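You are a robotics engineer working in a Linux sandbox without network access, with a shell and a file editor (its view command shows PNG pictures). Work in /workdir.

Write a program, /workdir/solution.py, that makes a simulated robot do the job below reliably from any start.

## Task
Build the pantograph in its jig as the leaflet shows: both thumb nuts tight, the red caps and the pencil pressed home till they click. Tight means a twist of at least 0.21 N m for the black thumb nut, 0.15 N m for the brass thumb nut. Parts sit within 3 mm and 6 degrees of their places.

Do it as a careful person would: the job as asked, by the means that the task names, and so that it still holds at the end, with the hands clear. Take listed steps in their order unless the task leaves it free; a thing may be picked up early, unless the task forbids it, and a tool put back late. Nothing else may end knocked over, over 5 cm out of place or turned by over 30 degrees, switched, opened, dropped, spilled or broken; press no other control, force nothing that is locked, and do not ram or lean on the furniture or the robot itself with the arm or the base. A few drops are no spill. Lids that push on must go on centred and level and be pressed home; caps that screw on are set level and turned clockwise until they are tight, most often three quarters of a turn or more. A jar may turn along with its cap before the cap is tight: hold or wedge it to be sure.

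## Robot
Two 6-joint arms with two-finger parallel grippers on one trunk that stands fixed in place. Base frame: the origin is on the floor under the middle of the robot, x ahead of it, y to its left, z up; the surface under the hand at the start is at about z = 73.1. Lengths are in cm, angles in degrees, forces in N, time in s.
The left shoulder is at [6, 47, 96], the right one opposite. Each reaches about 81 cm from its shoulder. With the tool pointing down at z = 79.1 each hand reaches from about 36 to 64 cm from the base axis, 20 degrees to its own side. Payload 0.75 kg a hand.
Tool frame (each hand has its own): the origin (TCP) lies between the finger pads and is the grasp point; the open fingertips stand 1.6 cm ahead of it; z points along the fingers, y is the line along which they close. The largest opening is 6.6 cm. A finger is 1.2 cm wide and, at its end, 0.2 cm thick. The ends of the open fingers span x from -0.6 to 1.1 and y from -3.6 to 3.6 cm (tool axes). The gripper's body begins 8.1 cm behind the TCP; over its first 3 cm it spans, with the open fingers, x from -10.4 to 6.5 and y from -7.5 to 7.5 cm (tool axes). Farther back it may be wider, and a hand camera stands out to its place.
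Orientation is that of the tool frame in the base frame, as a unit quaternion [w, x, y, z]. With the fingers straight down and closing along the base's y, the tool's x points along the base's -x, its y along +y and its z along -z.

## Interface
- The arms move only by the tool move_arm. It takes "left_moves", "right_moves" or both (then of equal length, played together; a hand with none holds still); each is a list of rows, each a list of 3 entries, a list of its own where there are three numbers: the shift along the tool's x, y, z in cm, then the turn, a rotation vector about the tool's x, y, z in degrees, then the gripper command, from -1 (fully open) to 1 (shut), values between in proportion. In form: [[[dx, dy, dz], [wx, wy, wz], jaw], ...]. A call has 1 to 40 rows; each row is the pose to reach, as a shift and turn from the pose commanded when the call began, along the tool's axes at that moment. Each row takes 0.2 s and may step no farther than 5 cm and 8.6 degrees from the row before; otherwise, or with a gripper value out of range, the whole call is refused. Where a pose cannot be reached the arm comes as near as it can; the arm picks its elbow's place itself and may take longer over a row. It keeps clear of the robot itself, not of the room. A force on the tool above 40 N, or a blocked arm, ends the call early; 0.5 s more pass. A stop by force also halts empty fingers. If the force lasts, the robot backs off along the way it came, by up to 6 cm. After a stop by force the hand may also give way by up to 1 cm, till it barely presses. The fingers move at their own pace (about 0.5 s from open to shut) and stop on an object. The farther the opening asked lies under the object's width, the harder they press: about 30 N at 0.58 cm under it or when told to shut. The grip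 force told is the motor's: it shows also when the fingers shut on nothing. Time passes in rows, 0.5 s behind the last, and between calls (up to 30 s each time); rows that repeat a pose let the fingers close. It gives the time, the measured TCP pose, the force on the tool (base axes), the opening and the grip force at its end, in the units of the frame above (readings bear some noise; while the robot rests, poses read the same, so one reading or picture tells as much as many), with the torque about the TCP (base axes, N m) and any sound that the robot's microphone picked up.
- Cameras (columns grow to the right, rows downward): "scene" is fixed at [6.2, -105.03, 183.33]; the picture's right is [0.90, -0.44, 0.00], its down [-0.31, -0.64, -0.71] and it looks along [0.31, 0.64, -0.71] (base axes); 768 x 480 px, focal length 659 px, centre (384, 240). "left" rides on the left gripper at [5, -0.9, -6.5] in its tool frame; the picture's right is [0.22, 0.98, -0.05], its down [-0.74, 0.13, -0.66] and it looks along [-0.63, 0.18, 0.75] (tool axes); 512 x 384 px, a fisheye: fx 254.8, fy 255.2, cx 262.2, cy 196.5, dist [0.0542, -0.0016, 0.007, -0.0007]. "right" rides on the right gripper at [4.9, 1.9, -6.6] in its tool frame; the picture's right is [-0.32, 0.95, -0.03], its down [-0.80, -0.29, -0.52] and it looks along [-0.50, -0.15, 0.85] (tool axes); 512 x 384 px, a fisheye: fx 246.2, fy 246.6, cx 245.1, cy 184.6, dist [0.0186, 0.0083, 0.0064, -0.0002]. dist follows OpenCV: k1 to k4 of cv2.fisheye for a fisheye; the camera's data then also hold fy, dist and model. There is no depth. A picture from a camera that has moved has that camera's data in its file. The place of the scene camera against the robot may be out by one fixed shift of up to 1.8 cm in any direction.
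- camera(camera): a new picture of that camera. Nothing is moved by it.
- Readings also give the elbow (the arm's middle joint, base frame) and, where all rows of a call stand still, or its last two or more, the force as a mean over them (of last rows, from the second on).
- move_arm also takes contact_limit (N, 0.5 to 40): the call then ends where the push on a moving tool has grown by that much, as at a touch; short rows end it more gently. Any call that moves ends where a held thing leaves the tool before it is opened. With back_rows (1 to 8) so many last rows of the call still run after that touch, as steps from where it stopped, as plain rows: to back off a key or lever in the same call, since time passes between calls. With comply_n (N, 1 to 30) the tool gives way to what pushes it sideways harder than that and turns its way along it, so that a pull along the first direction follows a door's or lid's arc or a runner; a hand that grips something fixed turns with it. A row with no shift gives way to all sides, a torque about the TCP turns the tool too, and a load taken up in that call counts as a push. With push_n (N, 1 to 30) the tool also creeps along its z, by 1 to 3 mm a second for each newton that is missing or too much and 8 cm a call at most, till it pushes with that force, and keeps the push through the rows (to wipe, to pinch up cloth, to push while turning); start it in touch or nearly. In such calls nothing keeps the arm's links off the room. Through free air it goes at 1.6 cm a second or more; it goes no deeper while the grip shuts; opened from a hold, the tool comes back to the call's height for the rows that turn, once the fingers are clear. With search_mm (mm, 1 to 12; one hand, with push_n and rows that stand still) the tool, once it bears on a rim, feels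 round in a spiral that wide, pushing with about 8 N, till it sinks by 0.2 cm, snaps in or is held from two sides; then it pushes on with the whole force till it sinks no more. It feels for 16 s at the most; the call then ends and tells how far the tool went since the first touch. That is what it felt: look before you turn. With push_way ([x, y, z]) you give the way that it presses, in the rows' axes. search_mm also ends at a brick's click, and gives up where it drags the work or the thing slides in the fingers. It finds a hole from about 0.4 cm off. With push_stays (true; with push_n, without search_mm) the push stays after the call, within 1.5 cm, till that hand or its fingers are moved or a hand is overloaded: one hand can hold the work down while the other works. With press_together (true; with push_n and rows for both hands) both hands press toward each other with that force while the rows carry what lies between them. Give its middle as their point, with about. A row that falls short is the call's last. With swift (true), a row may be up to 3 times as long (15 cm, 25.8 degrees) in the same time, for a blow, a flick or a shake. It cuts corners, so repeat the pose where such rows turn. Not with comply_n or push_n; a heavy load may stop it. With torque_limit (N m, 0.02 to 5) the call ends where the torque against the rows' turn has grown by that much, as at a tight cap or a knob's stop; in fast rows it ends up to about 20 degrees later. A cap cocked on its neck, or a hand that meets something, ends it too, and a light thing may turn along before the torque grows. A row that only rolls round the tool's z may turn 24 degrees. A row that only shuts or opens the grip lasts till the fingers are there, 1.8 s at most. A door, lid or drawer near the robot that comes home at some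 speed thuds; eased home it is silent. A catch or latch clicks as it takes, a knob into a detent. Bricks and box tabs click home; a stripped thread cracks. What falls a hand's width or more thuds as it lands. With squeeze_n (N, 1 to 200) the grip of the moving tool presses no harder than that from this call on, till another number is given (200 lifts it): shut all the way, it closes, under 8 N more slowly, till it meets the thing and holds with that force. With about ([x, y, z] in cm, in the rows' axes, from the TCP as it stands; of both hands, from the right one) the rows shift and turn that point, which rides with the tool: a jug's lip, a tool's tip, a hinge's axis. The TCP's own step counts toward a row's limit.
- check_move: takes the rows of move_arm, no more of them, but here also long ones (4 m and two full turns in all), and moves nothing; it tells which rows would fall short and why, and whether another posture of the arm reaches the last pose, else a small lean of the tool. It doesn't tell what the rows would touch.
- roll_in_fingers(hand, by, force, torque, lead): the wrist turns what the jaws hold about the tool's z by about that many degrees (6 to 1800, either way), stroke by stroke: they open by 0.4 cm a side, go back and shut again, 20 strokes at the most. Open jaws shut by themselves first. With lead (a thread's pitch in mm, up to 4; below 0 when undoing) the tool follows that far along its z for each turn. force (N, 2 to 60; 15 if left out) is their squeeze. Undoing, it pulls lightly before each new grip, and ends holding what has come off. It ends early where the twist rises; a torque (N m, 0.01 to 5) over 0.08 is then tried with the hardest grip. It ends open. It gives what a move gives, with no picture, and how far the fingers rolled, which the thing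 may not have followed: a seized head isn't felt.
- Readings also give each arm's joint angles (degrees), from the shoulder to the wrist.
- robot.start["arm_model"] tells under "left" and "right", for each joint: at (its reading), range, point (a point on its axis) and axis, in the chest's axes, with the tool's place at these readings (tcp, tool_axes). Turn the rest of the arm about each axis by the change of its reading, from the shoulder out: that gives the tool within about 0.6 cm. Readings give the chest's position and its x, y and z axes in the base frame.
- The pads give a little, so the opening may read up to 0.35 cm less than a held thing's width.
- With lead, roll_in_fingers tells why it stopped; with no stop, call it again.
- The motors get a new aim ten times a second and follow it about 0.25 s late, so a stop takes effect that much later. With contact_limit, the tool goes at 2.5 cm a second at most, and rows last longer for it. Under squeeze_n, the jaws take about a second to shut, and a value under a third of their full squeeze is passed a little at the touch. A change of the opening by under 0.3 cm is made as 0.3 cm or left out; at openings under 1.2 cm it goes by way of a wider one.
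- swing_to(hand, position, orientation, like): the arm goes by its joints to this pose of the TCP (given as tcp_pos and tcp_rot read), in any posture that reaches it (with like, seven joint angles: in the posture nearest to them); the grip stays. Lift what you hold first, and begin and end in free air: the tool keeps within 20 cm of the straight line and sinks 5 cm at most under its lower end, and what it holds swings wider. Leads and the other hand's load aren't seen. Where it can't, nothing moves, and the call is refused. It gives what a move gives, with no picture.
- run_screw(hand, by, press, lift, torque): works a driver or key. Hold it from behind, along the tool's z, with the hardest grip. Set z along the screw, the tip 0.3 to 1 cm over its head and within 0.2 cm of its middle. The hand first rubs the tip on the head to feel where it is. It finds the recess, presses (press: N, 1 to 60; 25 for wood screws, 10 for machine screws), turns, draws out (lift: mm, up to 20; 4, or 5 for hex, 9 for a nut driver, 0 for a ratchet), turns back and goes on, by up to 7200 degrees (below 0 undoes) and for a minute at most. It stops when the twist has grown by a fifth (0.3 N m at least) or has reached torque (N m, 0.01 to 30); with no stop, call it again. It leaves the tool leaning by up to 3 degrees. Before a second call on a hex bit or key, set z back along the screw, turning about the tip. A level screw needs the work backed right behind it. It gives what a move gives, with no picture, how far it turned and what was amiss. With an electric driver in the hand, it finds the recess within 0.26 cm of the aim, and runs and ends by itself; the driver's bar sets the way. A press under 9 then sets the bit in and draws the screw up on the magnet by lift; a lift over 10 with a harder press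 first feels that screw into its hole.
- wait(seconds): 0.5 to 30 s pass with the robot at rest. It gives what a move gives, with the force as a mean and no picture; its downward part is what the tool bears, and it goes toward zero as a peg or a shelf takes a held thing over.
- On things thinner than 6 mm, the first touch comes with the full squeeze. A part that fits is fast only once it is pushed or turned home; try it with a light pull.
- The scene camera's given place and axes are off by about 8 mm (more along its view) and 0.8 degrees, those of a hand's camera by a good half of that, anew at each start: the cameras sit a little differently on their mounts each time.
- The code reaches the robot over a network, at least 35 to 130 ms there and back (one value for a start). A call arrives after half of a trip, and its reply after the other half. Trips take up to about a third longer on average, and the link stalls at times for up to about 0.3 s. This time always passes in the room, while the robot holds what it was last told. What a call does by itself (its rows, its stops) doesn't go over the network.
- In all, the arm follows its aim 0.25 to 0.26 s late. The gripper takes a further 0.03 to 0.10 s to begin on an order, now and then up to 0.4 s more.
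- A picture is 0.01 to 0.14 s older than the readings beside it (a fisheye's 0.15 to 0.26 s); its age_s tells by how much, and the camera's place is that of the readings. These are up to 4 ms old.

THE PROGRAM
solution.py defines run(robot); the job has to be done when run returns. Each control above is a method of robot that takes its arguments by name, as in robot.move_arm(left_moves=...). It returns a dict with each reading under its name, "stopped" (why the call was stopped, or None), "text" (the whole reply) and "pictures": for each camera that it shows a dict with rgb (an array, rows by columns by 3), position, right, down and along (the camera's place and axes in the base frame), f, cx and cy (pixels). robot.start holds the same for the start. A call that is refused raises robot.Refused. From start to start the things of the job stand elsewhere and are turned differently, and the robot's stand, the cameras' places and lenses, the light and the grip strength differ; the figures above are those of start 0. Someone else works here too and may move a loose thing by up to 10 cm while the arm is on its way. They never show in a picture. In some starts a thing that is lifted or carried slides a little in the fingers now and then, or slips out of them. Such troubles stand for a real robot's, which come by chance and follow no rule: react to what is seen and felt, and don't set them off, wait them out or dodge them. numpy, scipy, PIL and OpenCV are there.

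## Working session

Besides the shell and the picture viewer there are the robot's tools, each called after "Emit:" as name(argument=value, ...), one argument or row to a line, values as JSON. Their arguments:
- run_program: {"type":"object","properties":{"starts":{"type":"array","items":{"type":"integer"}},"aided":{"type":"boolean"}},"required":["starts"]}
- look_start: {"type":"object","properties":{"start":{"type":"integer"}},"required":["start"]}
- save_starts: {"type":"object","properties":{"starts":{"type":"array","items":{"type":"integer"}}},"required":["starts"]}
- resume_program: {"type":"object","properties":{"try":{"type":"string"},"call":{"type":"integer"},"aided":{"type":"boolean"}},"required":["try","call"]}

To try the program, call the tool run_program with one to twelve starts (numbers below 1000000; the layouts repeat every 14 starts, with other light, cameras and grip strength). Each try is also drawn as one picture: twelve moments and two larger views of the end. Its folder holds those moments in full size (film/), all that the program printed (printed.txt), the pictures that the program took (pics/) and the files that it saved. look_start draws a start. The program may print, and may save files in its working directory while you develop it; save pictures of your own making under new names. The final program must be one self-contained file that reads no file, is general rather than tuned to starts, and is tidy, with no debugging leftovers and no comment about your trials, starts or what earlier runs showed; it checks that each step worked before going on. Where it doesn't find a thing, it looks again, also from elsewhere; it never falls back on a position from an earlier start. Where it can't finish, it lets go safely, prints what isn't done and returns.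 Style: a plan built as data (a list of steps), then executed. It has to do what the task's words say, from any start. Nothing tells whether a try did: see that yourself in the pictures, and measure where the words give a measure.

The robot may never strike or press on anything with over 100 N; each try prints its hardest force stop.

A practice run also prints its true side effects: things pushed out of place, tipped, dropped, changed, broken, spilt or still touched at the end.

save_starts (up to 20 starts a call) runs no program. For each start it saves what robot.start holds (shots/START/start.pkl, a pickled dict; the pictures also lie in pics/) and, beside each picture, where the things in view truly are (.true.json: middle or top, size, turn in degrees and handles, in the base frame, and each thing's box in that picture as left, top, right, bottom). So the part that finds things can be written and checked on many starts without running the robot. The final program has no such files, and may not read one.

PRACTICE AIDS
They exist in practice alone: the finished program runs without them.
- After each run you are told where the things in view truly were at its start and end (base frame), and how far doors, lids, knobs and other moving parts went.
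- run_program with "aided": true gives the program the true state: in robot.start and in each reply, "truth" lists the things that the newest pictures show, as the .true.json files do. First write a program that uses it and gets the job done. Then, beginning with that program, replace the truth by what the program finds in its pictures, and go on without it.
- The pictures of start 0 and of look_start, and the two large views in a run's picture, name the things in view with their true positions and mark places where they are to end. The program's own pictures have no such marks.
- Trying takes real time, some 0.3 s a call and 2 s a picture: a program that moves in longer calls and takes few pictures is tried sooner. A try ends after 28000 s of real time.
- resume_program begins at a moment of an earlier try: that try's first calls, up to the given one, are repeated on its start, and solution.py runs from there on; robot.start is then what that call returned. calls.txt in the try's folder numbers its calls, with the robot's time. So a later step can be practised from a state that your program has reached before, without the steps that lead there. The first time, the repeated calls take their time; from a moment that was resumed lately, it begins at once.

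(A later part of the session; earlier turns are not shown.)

Emit:
run_program(
  starts=[80,81,82,83,84,85,86,87,88,89],
)

```text
start 80: the program ran to its end; ended at 1678 s after 774 calls; force stops 0; side effects: none; picture: runs/071_start80/film.png
truly, at the start (base frame, cm): anchor block middle [72.1, -30.3, 74.6], turned -92.0 degrees; tracer pin middle [69.1, -42.7, 74.9], turned 103.0 degrees; pivot pin middle [53.7, -33.5, 75.0], turned 35.0 degrees; pivot pin middle [55.8, -37.6, 75.0], turned -71.0 degrees; pivot pin middle [58.5, -44.2, 75.0], turned -104.0 degrees; anchor bar middle [53.8, 41.6, 74.2], turned 18.0 degrees; pencil bar middle [55.0, 36.5, 75.0], turned -163.0 degrees; short bar middle [49.7, 29.5, 74.2], turned 13.0 degrees; short bar middle [51.3, 24.8, 74.2], turned 19.0 degrees; black thumb nut middle [74.9, -36.0, 73.9], turned -179.0 degrees; brass thumb nut middle [66.8, -36.0, 73.9], turned 70.0 degrees; pivot cap middle [60.2, -34.3, 73.8], turned 16.0 degrees; pivot cap middle [60.9, -39.7, 73.8], turned 72.0 degrees; pivot cap middle [64.4, -45.1, 73.8], turned -125.0 degrees; green pencil middle [75.7, -40.8, 78.1], turned -163.0 degrees; parts board middle [65.2, -37.2, 75.1], turned -73.0 degrees
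truly, at the end (base frame, cm): anchor block middle [44.5, 12.3, 75.0], turned -85.0 degrees; tracer pin middle [46.1, -6.2, 75.3], turned -178.0 degrees; pivot pin middle [57.9, -14.5, 75.3], turned -64.0 degrees; anchor bar middle [56.3, 4.0, 75.2], turned -35.0 degrees; pencil bar middle [57.9, -14.4, 76.6], turned -135.0 degrees; short bar middle [51.3, -1.0, 75.9], turned -135.0 degrees; short bar middle [52.0, -10.3, 75.2], turned 145.0 degrees; black thumb nut middle [44.5, 12.3, 76.3], turned -141.0 degrees; brass thumb nut middle [46.1, -6.2, 77.0], turned 41.0 degrees; pivot cap middle [68.0, -4.3, 77.0], turned 125.0 degrees; pivot cap middle [56.3, 4.0, 77.0], turned -172.0 degrees; pivot cap middle [57.9, -14.5, 77.0], turned -127.0 degrees; green pencil middle [47.7, -24.6, 78.0], turned -126.0 degrees; parts board middle [56.2, 34.3, 73.2], turned -73.0 degrees
   TROUBLE ['anchor'] the anchor block is not where it was
The pantograph is built.

start 81: the program ran to its end; ended at 2117 s after 938 calls; force stops 0; side effects: none; picture: runs/071_start81/film.png
truly, at the start (base frame, cm): anchor block middle [52.0, -32.8, 74.5], turned -82.0 degrees; tracer pin middle [49.0, -42.7, 74.8], turned 95.0 degrees; pivot pin middle [37.2, -33.4, 74.8], turned 135.0 degrees; pivot pin middle [39.7, -38.0, 74.8], turned -46.0 degrees; pivot pin middle [39.6, -43.3, 74.8], turned 36.0 degrees; anchor bar middle [71.9, 31.9, 74.3], turned 178.0 degrees; pencil bar middle [70.8, 28.1, 75.0], turned 178.0 degrees; short bar middle [65.7, 23.2, 74.3], turned -8.0 degrees; short bar middle [64.5, 18.9, 74.3], turned -15.0 degrees; black thumb nut middle [54.9, -38.8, 73.8], turned -80.0 degrees; brass thumb nut middle [48.3, -38.5, 73.8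], turned 26.0 degrees; pivot cap middle [41.4, -33.6, 73.8], turned -92.0 degrees; pivot cap middle [43.3, -39.3, 73.8], turned 64.0 degrees; pivot cap middle [43.1, -44.1, 73.8], turned -60.0 degrees; green pencil middle [55.3, -42.1, 77.7], turned -175.0 degrees; parts board middle [46.5, -37.0, 75.0], turned -85.0 degrees
truly, at the end (base frame, cm): anchor block middle [47.7, 11.7, 74.8], turned -95.0 degrees; pivot pin middle [55.2, -14.5, 75.1], turned 55.0 degrees; anchor bar middle [56.9, 2.3, 75.1], turned -46.0 degrees; pencil bar middle [55.2, -14.5, 76.3], turned -146.0 degrees; short bar middle [51.4, -1.4, 75.6], turned -146.0 degrees; short bar middle [50.6, -9.9, 75.1], turned -45.0 degrees; black thumb nut middle [47.7, 11.7, 76.1], turned -18.0 degrees; brass thumb nut middle [46.0, -5.2, 76.7], turned 66.0 degrees; pivot cap middle [66.1, -7.1, 76.6], turned 7.0 degrees; pivot cap middle [56.8, 2.2, 76.6], turned -172.0 degrees; pivot cap middle [55.2, -14.5, 76.6], turned -30.0 degrees; green pencil middle [44.3, -21.9, 77.6], turned -168.0 degrees; parts board middle [46.4, -36.9, 75.0], turned -85.0 degrees
   TROUBLE ['anchor', 'apex'] the fingers missed the anchor bar
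   TROUBLE ['anchor', 'apex'] the fingers missed the anchor bar
   TROUBLE ['anchor', 'apex'] the anchor bar does not go in
   TROUBLE ['anchor', 'apex'] the anchor bar slipped from the fingers
   TROUBLE ['apex', 'pencil'] the pencil bar slipped from the fingers
   TROUBLE ['pencil'] the pencil does not sit as it should
The pantograph is built.

start 82: the program ran to its end; ended at 1550 s after 679 calls; force stops 0; side effects: none; picture: runs/071_start82/film.png
truly, at the start (base frame, cm): anchor block middle [65.8, -32.2, 75.4], turned 66.0 degrees; tracer pin middle [60.3, -45.6, 75.7], turned 85.0 degrees; pivot pin middle [49.3, -32.9, 75.7], turned -114.0 degrees; pivot pin middle [50.6, -40.4, 75.7], turned -156.0 degrees; pivot pin middle [47.4, -42.7, 75.7], turned 139.0 degrees; anchor bar middle [45.3, 41.6, 74.9], turned 8.0 degrees; pencil bar middle [46.3, 37.3, 75.7], turned -170.0 degrees; short bar middle [39.1, 30.2, 74.9], turned -163.0 degrees; short bar middle [39.4, 25.1, 74.9], turned 27.0 degrees; black thumb nut middle [64.7, -41.3, 74.6], turned 76.0 degrees; brass thumb nut middle [59.2, -37.5, 74.6], turned 119.0 degrees; pivot cap middle [55.3, -35.2, 74.6], turned -74.0 degrees; pivot cap middle [56.1, -39.0, 74.6], turned -39.0 degrees; pivot cap middle [53.9, -43.5, 74.6], turned 49.0 degrees; green pencil middle [68.7, -46.5, 78.8], turned 33.0 degrees; parts board middle [58.8, -39.0, 75.9], turned -95.0 degrees
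truly, at the end (base frame, cm): anchor block middle [42.0, 12.6, 75.7], turned 95.0 degrees; tracer pin middle [44.0, -6.0, 76.0], turned -178.0 degrees; pivot pin middle [56.0, -14.1, 76.1], turned 165.0 degrees; anchor bar middle [54.1, 4.4, 76.0], turned -34.0 degrees; pencil bar middle [56.0, -14.1, 77.4], turned -134.0 degrees; short bar middle [49.0, -0.7, 76.6], turned 46.0 degrees; short bar middle [50.1, -10.1, 76.0], turned 146.0 degrees; brass thumb nut middle [44.0, -6.0, 77.8], turned -94.0 degrees; pivot cap middle [66.1, -3.7, 77.7], turned 53.0 degrees; pivot cap middle [54.0, 4.5, 77.7], turned -94.0 degrees; pivot cap middle [56.0, -14.1, 77.7], turned 63.0 degrees; green pencil middle [45.9, -24.6, 78.8], turned 59.0 degrees; parts board middle [46.1, 34.0, 73.9], turned -85.0 degrees; parts board middle [58.7, -39.0, 75.9], turned -95.0 degrees
   TROUBLE ['left'] the red cap is not where it was
The pantograph is built.

start 83: the program ran to its end; ended at 1641 s after 726 calls; force stops 0; side effects: none; picture: runs/071_start83/film.png
truly, at the start (base frame, cm): anchor block middle [63.1, -37.7, 74.9], turned -148.0 degrees; tracer pin middle [58.4, -48.5, 75.1], turned -92.0 degrees; pivot pin middle [48.9, -38.3, 75.2], turned 164.0 degrees; pivot pin middle [45.8, -41.1, 75.2], turned -68.0 degrees; pivot pin middle [46.9, -46.2, 75.2], turned 179.0 degrees; anchor bar middle [51.2, 38.3, 74.3], turned 178.0 degrees; pencil bar middle [50.7, 32.5, 75.0], turned 176.0 degrees; short bar middle [44.7, 28.6, 74.3], turned 171.0 degrees; short bar middle [45.0, 23.2, 74.3], turned -19.0 degrees; black thumb nut middle [65.2, -44.7, 74.1], turned 96.0 degrees; brass thumb nut middle [56.4, -42.1, 74.1], turned -13.0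 degrees; pivot cap middle [51.6, -36.3, 74.1], turned 85.0 degrees; pivot cap middle [51.3, -39.8, 74.1], turned -7.0 degrees; pivot cap middle [51.0, -45.5, 74.1], turned 120.0 degrees; green pencil middle [65.1, -48.8, 78.2], turned 178.0 degrees; parts board middle [56.5, -42.3, 75.3], turned -92.0 degrees
truly, at the end (base frame, cm): anchor block middle [46.2, 12.8, 75.2], turned -94.0 degrees; pivot pin middle [54.9, -14.9, 75.5], turned -152.0 degrees; anchor bar middle [56.2, 3.1, 75.4], turned -44.0 degrees; pencil bar middle [54.9, -15.0, 76.8], turned -144.0 degrees; short bar middle [50.5, -1.0, 76.0], turned 36.0 degrees; short bar middle [49.8, -10.0, 75.4], turned -44.0 degrees; black thumb nut middle [46.2, 12.8, 76.5], turned -148.0 degrees; brass thumb nut middle [44.9, -5.2, 77.1], turned 100.0 degrees; pivot cap middle [66.3, -6.7, 77.1], turned -135.0 degrees; pivot cap middle [56.2, 3.1, 77.1], turned 121.0 degrees; pivot cap middle [54.9, -14.9, 77.1], turned 119.0 degrees; green pencil middle [43.6, -23.2, 78.1], turned -144.0 degrees; parts board middle [56.5, -42.3, 75.3], turned -92.0 degrees; parts board middle [51.4, 30.8, 73.4], turned -91.0 degrees
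The pantograph is built.

start 84: the program ran to its end; ended at 1588 s after 721 calls; force stops 0; side effects: none; picture: runs/071_start84/film.png
truly, at the start (base frame, cm): anchor block middle [55.3, -42.8, 75.3], turned 87.0 degrees; tracer pin middle [47.1, -54.4, 75.6], turned -104.0 degrees; pivot pin middle [37.7, -37.4, 75.6], turned 173.0 degrees; pivot pin middle [39.1, -45.3, 75.6], turned -62.0 degrees; pivot pin middle [35.4, -49.3, 75.6], turned -35.0 degrees; anchor bar middle [60.8, 34.8, 74.9], turned -32.0 degrees; pencil bar middle [59.5, 30.5, 75.7], turned 147.0 degrees; short bar middle [51.1, 27.9, 74.9], turned 152.0 degrees; short bar middle [49.9, 23.8, 74.9], turned 147.0 degrees; black thumb nut middle [53.8, -49.4, 74.6], turned 120.0 degrees; brass thumb nut middle [47.5, -46.0, 74.6], turned 23.0 degrees; pivot cap middle [45.5, -39.4, 74.5], turned -75.0 degrees; pivot cap middle [43.8, -47.6, 74.5], turned -125.0 degrees; pivot cap middle [41.0, -54.3, 74.5], turned -140.0 degrees; green pencil middle [53.9, -56.1, 78.8], turned 166.0 degrees; parts board middle [46.6, -47.6, 75.8], turned -104.0 degrees
truly, at the end (base frame, cm): anchor block middle [44.4, 7.2, 75.6], turned -87.0 degrees; tracer pin middle [45.4, -11.4, 75.9], turned -90.0 degrees; pivot pin middle [56.9, -20.1, 76.0], turned 0.0 degrees; anchor bar middle [56.0, -1.5, 75.9], turned -37.0 degrees; pencil bar middle [57.0, -20.1, 77.3], turned -137.0 degrees; short bar middle [50.6, -6.5, 76.5], turned 43.0 degrees; short bar middle [51.1, -15.8, 75.9], turned -37.0 degrees; black thumb nut middle [44.4, 7.2, 77.0], turned 154.0 degrees; brass thumb nut middle [45.4, -11.4, 77.7], turned -133.0 degrees; pivot cap middle [67.5, -10.3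, 77.6], turned -141.0 degrees; pivot cap middle [55.9, -1.6, 77.6], turned -8.0 degrees; pivot cap middle [56.9, -20.1, 77.6], turned -115.0 degrees; green pencil middle [46.5, -30.0, 78.7], turned -158.0 degrees; parts board middle [46.6, -47.6, 75.8], turned -104.0 degrees
The pantograph is built.

start 85: the program ran to its end; ended at 837 s after 361 calls; force stops 0; side effects: none; picture: runs/071_start85/film.png
truly, at the start (base frame, cm): anchor block middle [46.1, -28.7, 74.2], turned 151.0 degrees; tracer pin middle [48.4, -41.8, 74.5], turned 29.0 degrees; pivot pin middle [34.2, -36.0, 74.6], turned 84.0 degrees; pivot pin middle [35.1, -41.1, 74.6], turned 103.0 degrees; pivot pin middle [37.5, -46.1, 74.6], turned -9.0 degrees; anchor bar middle [64.6, 43.0, 73.7], turned 163.0 degrees; pencil bar middle [63.4, 38.4, 74.5], turned 163.0 degrees; short bar middle [55.2, 36.4, 73.7], turned -10.0 degrees; short bar middle [53.9, 31.3, 73.7], turned 159.0 degrees; black thumb nut middle [50.0, -35.9, 73.5], turned -115.0 degrees; brass thumb nut middle [45.3, -38.4, 73.5], turned -116.0 degrees; pivot cap middle [35.2, -32.9, 73.4], turned 64.0 degrees; pivot cap middle [40.7, -40.7, 73.4], turned 116.0 degrees; pivot cap middle [44.3, -45.0, 73.4], turned -172.0 degrees; green pencil middle [54.3, -38.2, 77.6], turned -149.0 degrees; parts board middle [43.3, -37.4, 74.7], turned -59.0 degrees
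truly, at the end (base frame, cm): anchor block middle [46.4, 16.6, 74.5], turned -92.0 degrees; tracer pin middle [45.8, -1.9, 74.8], turned 88.0 degrees; pivot pin middle [67.8, -2.6, 74.9], turned -176.0 degrees; pivot pin middle [57.0, 7.0, 74.9], turned -129.0 degrees; pivot pin middle [56.5, -11.5, 74.9], turned 28.0 degrees; anchor bar middle [57.1, 6.9, 74.8], turned -42.0 degrees; pencil bar middle [63.3, 38.5, 74.5], turned 163.0 degrees; short bar middle [51.4, 2.6, 75.4], turned -142.0 degrees; short bar middle [51.1, -6.8, 74.8], turned 138.0 degrees; black thumb nut middle [49.9, -35.9, 73.5], turned -115.0 degrees; brass thumb nut middle [45.3, -38.4, 73.5], turned -116.0 degrees; pivot cap middle [35.2, -32.9, 73.4], turned 64.0 degrees; pivot cap middle [40.6, -40.7, 73.4], turned 116.0 degrees; pivot cap middle [44.3, -45.0, 73.4], turned -172.0 degrees; green pencil middle [54.3, -38.2, 77.6], turned -149.0 degrees; parts board middle [43.3, -37.5, 74.7], turned -59.0 degrees
   TROUBLE ['apex', 'pencil'] the right arm was stopped on its way
   TROUBLE ['apex', 'pencil'] the pencil bar is not where it was
   TROUBLE ['apex', 'pencil'] no hand gets at the pencil bar
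   TROUBLE ['apex', 'pencil'] no hand gets at the pencil bar
   TROUBLE ['apex', 'pencil'] no hand gets at the pencil bar
   TROUBLE ['apex', 'pencil'] no hand gets at the pencil bar
   TROUBLE ['apex', 'pencil'] no hand gets at the pencil bar
   TROUBLE ['apex', 'pencil'] no hand gets at the pencil bar
Stopped: no hand gets at the pencil bar

start 86: the program ran to its end; ended at 2135 s after 1067 calls; force stops 0; side effects: none; picture: runs/071_start86/film.png
truly, at the start (base frame, cm): anchor block middle [72.4, -33.1, 74.6], turned -126.0 degrees; tracer pin middle [64.0, -43.3, 74.8], turned 71.0 degrees; pivot pin middle [58.9, -31.7, 74.9], turned 148.0 degrees; pivot pin middle [56.5, -32.9, 74.9], turned 11.0 degrees; pivot pin middle [54.4, -37.7, 74.9], turned -144.0 degrees; anchor bar middle [37.9, 40.2, 74.3], turned 179.0 degrees; pencil bar middle [39.0, 33.6, 75.0], turned -171.0 degrees; short bar middle [34.3, 28.6, 74.3], turned 15.0 degrees; short bar middle [36.4, 24.0, 74.3], turned -161.0 degrees; black thumb nut middle [69.0, -41.1, 73.9], turned -176.0 degrees; brass thumb nut middle [66.1, -38.1, 73.9], turned -10.0 degrees; pivot cap middle [62.3, -32.7, 73.8], turned -97.0 degrees; pivot cap middle [58.9, -35.9, 73.8], turned -167.0 degrees; pivot cap middle [57.3, -41.3, 73.8], turned -101.0 degrees; green pencil middle [70.0, -45.6, 77.7], turned 159.0 degrees; parts board middle [64.3, -37.1, 75.0], turned -111.0 degrees
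truly, at the end (base frame, cm): anchor block middle [46.4, 17.1, 74.9], turned -88.0 degrees; tracer pin middle [47.2, 0.1, 75.1], turned 92.0 degrees; anchor bar middle [57.0, 9.1, 75.1], turned -37.0 degrees; pencil bar middle [57.8, -7.9, 76.4], turned -138.0 degrees; short bar middle [52.1, 4.7, 75.7], turned -137.0 degrees; short bar middle [52.6, -3.9, 75.1], turned -38.0 degrees; black thumb nut middle [46.4, 17.1, 76.1], turned 4.0 degrees; brass thumb nut middle [47.2, 0.1, 76.7], turned -24.0 degrees; pivot cap middle [67.6, 1.1, 76.7], turned -61.0 degrees; pivot cap middle [57.0, 9.1, 76.7], turned -81.0 degrees; pivot cap middle [57.8, -7.9, 76.7], turned -68.0 degrees; green pencil middle [48.0, -16.8, 77.7], turned -109.0 degrees; parts board middle [41.0, 33.7, 73.3], turned -72.0 degrees
   TROUBLE ['apex', 'pencil'] the pencil bar slipped from the fingers
The pantograph is built.

start 87: the program ran to its end; ended at 1795 s after 803 calls; force stops 0; side effects: none; picture: runs/071_start87/film.png
truly, at the start (base frame, cm): anchor block middle [53.5, -21.3, 74.4], turned 110.0 degrees; tracer pin middle [61.3, -33.5, 74.7], turned 145.0 degrees; pivot pin middle [43.3, -35.2, 74.7], turned 137.0 degrees; pivot pin middle [51.7, -37.6, 74.7], turned -95.0 degrees; pivot pin middle [55.9, -39.9, 74.7], turned -127.0 degrees; anchor bar middle [61.6, 46.6, 74.1], turned 6.0 degrees; pencil bar middle [62.1, 40.4, 74.8], turned 180.0 degrees; short bar middle [56.0, 36.5, 74.1], turned 4.0 degrees; short bar middle [57.2, 31.2, 74.1], turned -176.0 degrees; black thumb nut middle [59.7, -25.9, 73.7], turned 78.0 degrees; brass thumb nut middle [57.8, -31.6, 73.7], turned -150.0 degrees; pivot cap middle [49.8, -31.9, 73.6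], turned -59.0 degrees; pivot cap middle [52.5, -33.9, 73.6], turned -84.0 degrees; pivot cap middle [56.6, -37.3, 73.6], turned -84.0 degrees; green pencil middle [65.1, -28.2, 77.6], turned -125.0 degrees; parts board middle [55.3, -31.7, 74.8], turned -35.0 degrees
truly, at the end (base frame, cm): anchor block middle [44.5, 21.1, 74.7], turned 95.0 degrees; anchor bar middle [55.5, 13.5, 74.9], turned -34.0 degrees; pencil bar middle [57.2, -3.6, 76.2], turned -134.0 degrees; short bar middle [50.8, 8.8, 75.5], turned -134.0 degrees; short bar middle [51.6, 0.2, 74.9], turned 146.0 degrees; black thumb nut middle [44.5, 21.1, 76.0], turned 37.0 degrees; brass thumb nut middle [46.1, 3.9, 76.5], turned 73.0 degrees; pivot cap middle [66.5, 5.9, 76.5], turned 84.0 degrees; pivot cap middle [55.5, 13.5, 76.5], turned -1.0 degrees; pivot cap middle [57.2, -3.6, 76.5], turned -47.0 degrees; green pencil middle [47.9, -13.2, 77.5], turned -110.0 degrees; parts board middle [55.3, -31.5, 74.8], turned -35.0 degrees; parts board middle [63.4, 39.9, 73.1], turned -82.0 degrees
   TROUBLE ['apex', 'pencil'] the fingers missed the pencil bar
   TROUBLE ['pencil'] the pencil does not sit as it should
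The pantograph is built.

start 88: the program ran to its end; ended at 1589 s after 747 calls; force stops 0; side effects: none; picture: runs/071_start88/film.png
truly, at the start (base frame, cm): anchor block middle [70.5, -39.8, 75.1], turned -89.0 degrees; tracer pin middle [60.6, -51.8, 75.4], turned 77.0 degrees; pivot pin middle [52.8, -38.1, 75.4], turned -18.0 degrees; pivot pin middle [51.5, -41.0, 75.4], turned -149.0 degrees; pivot pin middle [51.2, -45.8, 75.4], turned 131.0 degrees; anchor bar middle [52.6, 37.8, 74.8], turned 2.0 degrees; pencil bar middle [53.8, 33.3, 75.5], turned 178.0 degrees; short bar middle [47.8, 26.1, 74.8], turned 175.0 degrees; short bar middle [47.9, 21.5, 74.8], turned 6.0 degrees; black thumb nut middle [65.5, -49.3, 74.4], turned 107.0 degrees; brass thumb nut middle [60.8, -43.9, 74.4], turned -83.0 degrees; pivot cap middle [58.2, -37.6, 74.4], turned 49.0 degrees; pivot cap middle [54.8, -44.0, 74.4], turned 138.0 degrees; pivot cap middle [54.9, -50.9, 74.4], turned 40.0 degrees; green pencil middle [66.9, -53.8, 78.4], turned 163.0 degrees; parts board middle [60.4, -45.4, 75.6], turned -107.0 degrees
truly, at the end (base frame, cm): anchor block middle [44.5, 8.9, 75.4], turned -85.0 degrees; tracer pin middle [46.4, -8.7, 75.7], turned 94.0 degrees; pivot pin middle [57.8, -16.4, 75.7], turned 156.0 degrees; anchor bar middle [55.9, 1.2, 75.7], turned -34.0 degrees; pencil bar middle [57.8, -16.3, 77.0], turned -134.0 degrees; short bar middle [51.2, -3.7, 76.3], turned 46.0 degrees; short bar middle [52.0, -12.6, 75.7], turned 146.0 degrees; black thumb nut middle [44.5, 8.9, 76.7], turned 111.0 degrees; brass thumb nut middle [46.4, -8.7, 77.4], turned 15.0 degrees; pivot cap middle [67.4, -6.4, 77.3], turned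 0.0 degrees; pivot cap middle [55.9, 1.2, 77.3], turned 174.0 degrees; pivot cap middle [57.8, -16.4, 77.3], turned 50.0 degrees; green pencil middle [48.3, -26.3, 78.4], turned -154.0 degrees; parts board middle [60.3, -45.5, 75.6], turned -107.0 degrees; parts board middle [54.1, 30.2, 73.8], turned -82.0 degrees
The pantograph is built.

start 89: the program ran to its end; ended at 2793 s after 1242 calls; force stops 0; side effects: pg pencil is still touched; picture: runs/071_start89/film.png
truly, at the start (base frame, cm): anchor block middle [63.4, -32.1, 74.6], turned 23.0 degrees; tracer pin middle [57.6, -41.7, 74.9], turned 0.0 degrees; pivot pin middle [46.9, -28.0, 74.9], turned -27.0 degrees; pivot pin middle [48.9, -34.7, 74.9], turned 133.0 degrees; pivot pin middle [48.4, -40.5, 74.9], turned -147.0 degrees; anchor bar middle [46.7, 41.0, 74.2], turned 21.0 degrees; pencil bar middle [46.4, 36.6, 74.9], turned -160.0 degrees; short bar middle [42.2, 28.9, 74.2], turned -160.0 degrees; short bar middle [43.3, 23.6, 74.2], turned -149.0 degrees; black thumb nut middle [63.5, -38.7, 73.9], turned -85.0 degrees; brass thumb nut middle [56.6, -38.3, 73.9], turned 110.0 degrees; pivot cap middle [51.4, -27.9, 73.8], turned 17.0 degrees; pivot cap middle [52.8, -33.6, 73.8], turned -42.0 degrees; pivot cap middle [52.9, -42.0, 73.8], turned 163.0 degrees; green pencil middle [64.2, -42.1, 77.8], turned 177.0 degrees; parts board middle [56.0, -35.6, 75.0], turned -93.0 degrees
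truly, at the end (base frame, cm): anchor block middle [45.3, 16.4, 74.9], turned 92.0 degrees; anchor bar middle [56.2, 8.1, 75.1], turned -37.0 degrees; pencil bar middle [57.0, -9.4, 76.5], turned -137.0 degrees; short bar middle [51.1, 3.5, 75.7], turned 43.0 degrees; short bar middle [51.6, -5.3, 75.1], turned 143.0 degrees; black thumb nut middle [45.3, 16.4, 76.2], turned 157.0 degrees; brass thumb nut middle [46.1, -1.2, 76.8], turned 164.0 degrees; pivot cap middle [67.0, -0.2, 76.8], turned -23.0 degrees; pivot cap middle [56.1, 8.1, 76.8], turned 77.0 degrees; pivot cap middle [57.0, -9.4, 76.8], turned -164.0 degrees; parts board middle [49.1, 33.5, 73.2], turned -76.0 degrees; parts board middle [56.0, -35.6, 75.0], turned -93.0 degrees
   TROUBLE ['anchor'] the anchor block slipped from the fingers
   TROUBLE ['apex', 'pencil'] the pencil bar slipped from the fingers
   TROUBLE ['pencil'] the pencil is not where it was
   TROUBLE ['pencil'] the pencil does not sit as it should
   TROUBLE ['pencil'] the pencil does not sit as it should
   TROUBLE ['pencil'] the pencil is nowhere to be seen
   TROUBLE ['pencil'] the pencil is nowhere to be seen
   TROUBLE ['pencil'] the pencil is nowhere to be seen
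   TROUBLE ['pencil'] the pencil is nowhere to be seen
   TROUBLE ['pencil'] the pencil is nowhere to be seen
Stopped: the pencil is nowhere to be seen
```

```bash
cd /workdir && ls && wc -l src/* && ls runs | tail -15
```

```text
__pycache__
dev
pics
runs
shots
solution.py
src
start0
tmp
    23 src/00_head.py
   142 src/10_geometry.py
   262 src/20_solids.py
   271 src/30_vision.py
   246 src/40_arm.py
   132 src/50_rig.py
   358 src/60_cell.py
   105 src/70_planner.py
   197 src/80_handling.py
   152 src/82_fitting.py
   110 src/85_fasten.py
   116 src/87_reach.py
   103 src/90_plan.py
  2217 total
066_start71
067_start71
068_start71
069_start71
070_start71
071_start80
071_start81
071_start82
071_start83
071_start84
071_start85
071_start86
071_start87
071_start88
071_start89
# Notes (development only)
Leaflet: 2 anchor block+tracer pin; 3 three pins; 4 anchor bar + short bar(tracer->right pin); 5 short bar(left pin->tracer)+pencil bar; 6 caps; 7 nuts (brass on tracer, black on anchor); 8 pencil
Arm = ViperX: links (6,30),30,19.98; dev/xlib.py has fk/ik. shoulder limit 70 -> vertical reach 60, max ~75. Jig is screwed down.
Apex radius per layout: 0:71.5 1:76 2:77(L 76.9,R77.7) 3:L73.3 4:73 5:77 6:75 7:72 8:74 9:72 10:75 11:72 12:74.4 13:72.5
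Overhead posture is BLOCKED (arm near body at q1<-93.5): not usable. Far apex ideas: tilted pin insertion, fingertip grips, press via held nut.
```

```bash
cd /workdir && cat runs/071_start85/printed.txt; cat runs/071_start85/trace.txt | cut -c1-220 | tail -70
```

```text
   TROUBLE ['apex', 'pencil'] the right arm was stopped on its way
   TROUBLE ['apex', 'pencil'] the pencil bar is not where it was
   TROUBLE ['apex', 'pencil'] no hand gets at the pencil bar
   TROUBLE ['apex', 'pencil'] no hand gets at the pencil bar
   TROUBLE ['apex', 'pencil'] no hand gets at the pencil bar
   TROUBLE ['apex', 'pencil'] no hand gets at the pencil bar
   TROUBLE ['apex', 'pencil'] no hand gets at the pencil bar
   TROUBLE ['apex', 'pencil'] no hand gets at the pencil bar
Stopped: no hand gets at the pencil bar
  sunk [0.05 -0.15 -0.64] [0. -0.8 -0.4] [13. 2. -1.]
  seated True 0.76 111 [0.02 0.02 0.09 0.37 -0.5 -0.11]
165 pivot pin ['left']
  picked right w 0.51/0.61 m 0.76 lean 39 [0.26 -0.57 1.93] [0.22 -0.55 1.96]
  grip [-0.05 0.07 0.12 0.36 -1.34 0.24] m 0.69 [46.6 69.9 37.8 -2.5 25.9 1.5] -10
  settled [0.04 0.09 0.37] [0.1 2.2 0.5] [-5. 1. -1.]
  landed [0.19 -0.02 -0.07] [-0. 0.2 -0.1] [10. 1. 3.]
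  swept [-0.11 0.03 -0.28] [0.1 1.1 0.2] [27. 1. -5.]
  sunk [0.01 -0.03 -0.58] [-0.1 -0.7 0.1] [14. -0. 1.]
  seated True 0.75 123 [0.01 -0.01 0.11 0.19 -0.09 0.58]
191 pivot pin ['right']
  picked right w 0.48/0.61 m 0.77 lean 4 [0.08 0. 1.72] [0.08 0.01 1.75]
  grip [-0.06 -0.02 0.04 0.14 -1.15 -0.19] m 0.72 [34.9 55.3 55.6 -0.4 55.9 0.] -10
  settled [0.11 0.05 0.48] [-0. 0. -0.1] [12. 1. -1.]
  landed [0.13 -0.02 -0.33] [-0.1 -1. -0.1] [11. 1. -2.]
  swept [-0.03 -0.02 -0.5] [0. -0.9 -0.2] [20. 1. -2.]
  sunk [0. -0.02 -0.68] [0.1 -1.4 -0.1] [12. -0. 4.]
  seated True 0.73 118 [0.02 0.04 0.08 0.5 -0.64 0.5]
210 anchor bar ['anchor', 'apex']
  picked left w 1.95/2.02 m 0.90 lean 5 [-0.01 -0. 0.17] [-0.01 0. 0.19]
  picked left w 1.92/2.02 m 0.88 lean 20 [-0.16 -0. 0.43] [-0.04 0. 0.43]
  grip [0.11 0.01 0.23 -0.05 1. 0.2] m 0.84 [-38.1 62.6 37.2 -1.8 63.5 5.7] 0
  settled [-0.12 0.05 0.3] [0.1 2.5 -0.1] [13. 0. -0.]
  pecked [-0.02 -0.01 0.1] [-0. 2.1 -0.1] [10. 0. 0.]
  pecked [0.15 0.01 0.11] [0.1 1.6 -0.1] [7. -0. 1.]
  settled [-0.04 0.05 0.3] [-0.2 2.3 -0.1] [-12. -1. -2.]
  pecked [0.04 0.14 0.15] [0.1 1.9 -0.] [13. 2. -0.]
  pecked [-0.03 0.07 -0.32] [-0. 1.8 0.] [7. 0. 0.]
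  lower [0. 0.01 1.53] [-0.1 1.4 0.1] [1. -1. 1.]
  lower [-0.06 0.05 0.84] [0.3 1. -0.] [12. 0. -1.]
  lower [0.02 -0.01 0.51] [-0. 0.4 -0.3] [5. -0. 1.]
  lower [0.08 0.05 0.19] [0.1 -0.1 -0.] [11. 1. -0.]
  seated True 0.88 262 [0.09 -0.03 0.06 0.14 0.03 0.03]
251 short bar ['tracer', 'right']
  picked left w 1.89/2.02 m 0.76 lean 40 [-0.11 0. 0.21] [-0.08 -0. 0.22]
  grip [0.06 0.03 -0.03 0.74 0.22 -0.65] m 0.82 [-52.3 64.8 40.5 9.8 41.5 -14.7] 0
  settled [-0.09 -0.02 0.23] [0.1 3.9 0.] [-2. 0. -2.]
  pecked [-0.16 -0.06 -0.1] [-0. 3.8 -0.] [4. 0. -1.]
  pecked [-0.04 -0.04 -0.24] [0. 3. 0.] [2. -1. 0.]
  lower [0.1 -0.07 1.45] [-0. 1.7 -0.1] [13. -0. -2.]
  lower [0.17 -0.07 1.19] [0.1 1. -0.3] [11. 0. -1.]
  lower [0.16 -0.06 0.91] [-0.2 0.4 0.1] [7. -0. -0.]
  lower [0.16 -0.01 0.65] [-0.1 -0.2 0.1] [11. 0. -1.]
  lower [0.15 -0.08 0.29] [-0.1 -0.9 -0.2] [12. -1. -0.]
  lower [0.16 -0.06 0.22] [-0.1 -1.1 -0.2] [12. -1. -0.]
  seated True 0.81 206 [0.02 -0.1 -0.01 0.14 -0.28 -0.21]
278 short bar ['tracer', 'left']
  picked left w 1.89/2.02 m 0.89 lean 0 [-0. -0. 0.21] [0. -0. 0.19]
  picked right w 1.89/2.02 m 0.91 lean 25 [-0.01 0. 0.46] [-0.05 -0. 0.43]
  grip [0.02 -0. -0.02 0.24 -0.22 -0.32] m 0.80 [48.8 63.4 39.2 -6.5 55.6 13.8] 0
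  settled [-0.13 0.03 0.29] [0.1 2.2 0.] [16. 2. 0.]
  pecked [-0.21 0.04 -0.53] [0.1 1.9 0.] [19. 1. -1.]
  pecked [-0.19 0.04 -0.54] [0. 1.8 0.] [7. 1. -1.]
  lower [-0.12 0.05 0.32] [0.1 1. 0.2] [-9. 0. -1.]
  lower [0.06 0.07 -0.14] [0.2 0.1 0.2] [15. 2. 3.]
  seated True 0.83 198 [-0.02 0.08 0.01 -0.44 -0.22 0.04]
312 pencil bar ['apex', 'pencil']
  picked left w 1.95/2.02 m 0.90 lean 5 [-0.02 -0. 0.18] [-0.01 -0. 0.19]
  [319] move_arm: stopped in row 1 (left hand): the held thing left the tool; the commanded pose is now the measured one []
  TROUBLE ['apex', 'pencil'] the right arm was stopped on its way
  TROUBLE ['apex', 'pencil'] the pencil bar is not where it was
  TROUBLE ['apex', 'pencil'] no hand gets at the pencil bar
  TROUBLE ['apex', 'pencil'] no hand gets at the pencil bar
  TROUBLE ['apex', 'pencil'] no hand gets at the pencil bar
  TROUBLE ['apex', 'pencil'] no hand gets at the pencil bar
  TROUBLE ['apex', 'pencil'] no hand gets at the pencil bar
  TROUBLE ['apex', 'pencil'] no hand gets at the pencil bar
Stopped: no hand gets at the pencil bar
Not done: pencil bar at apex-pencil, red cap at apex, red cap at left, red cap at right, brass thumb nut at tracer, black thumb nut at anchor, pencil at pencil
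cpu 75 calls 361
```

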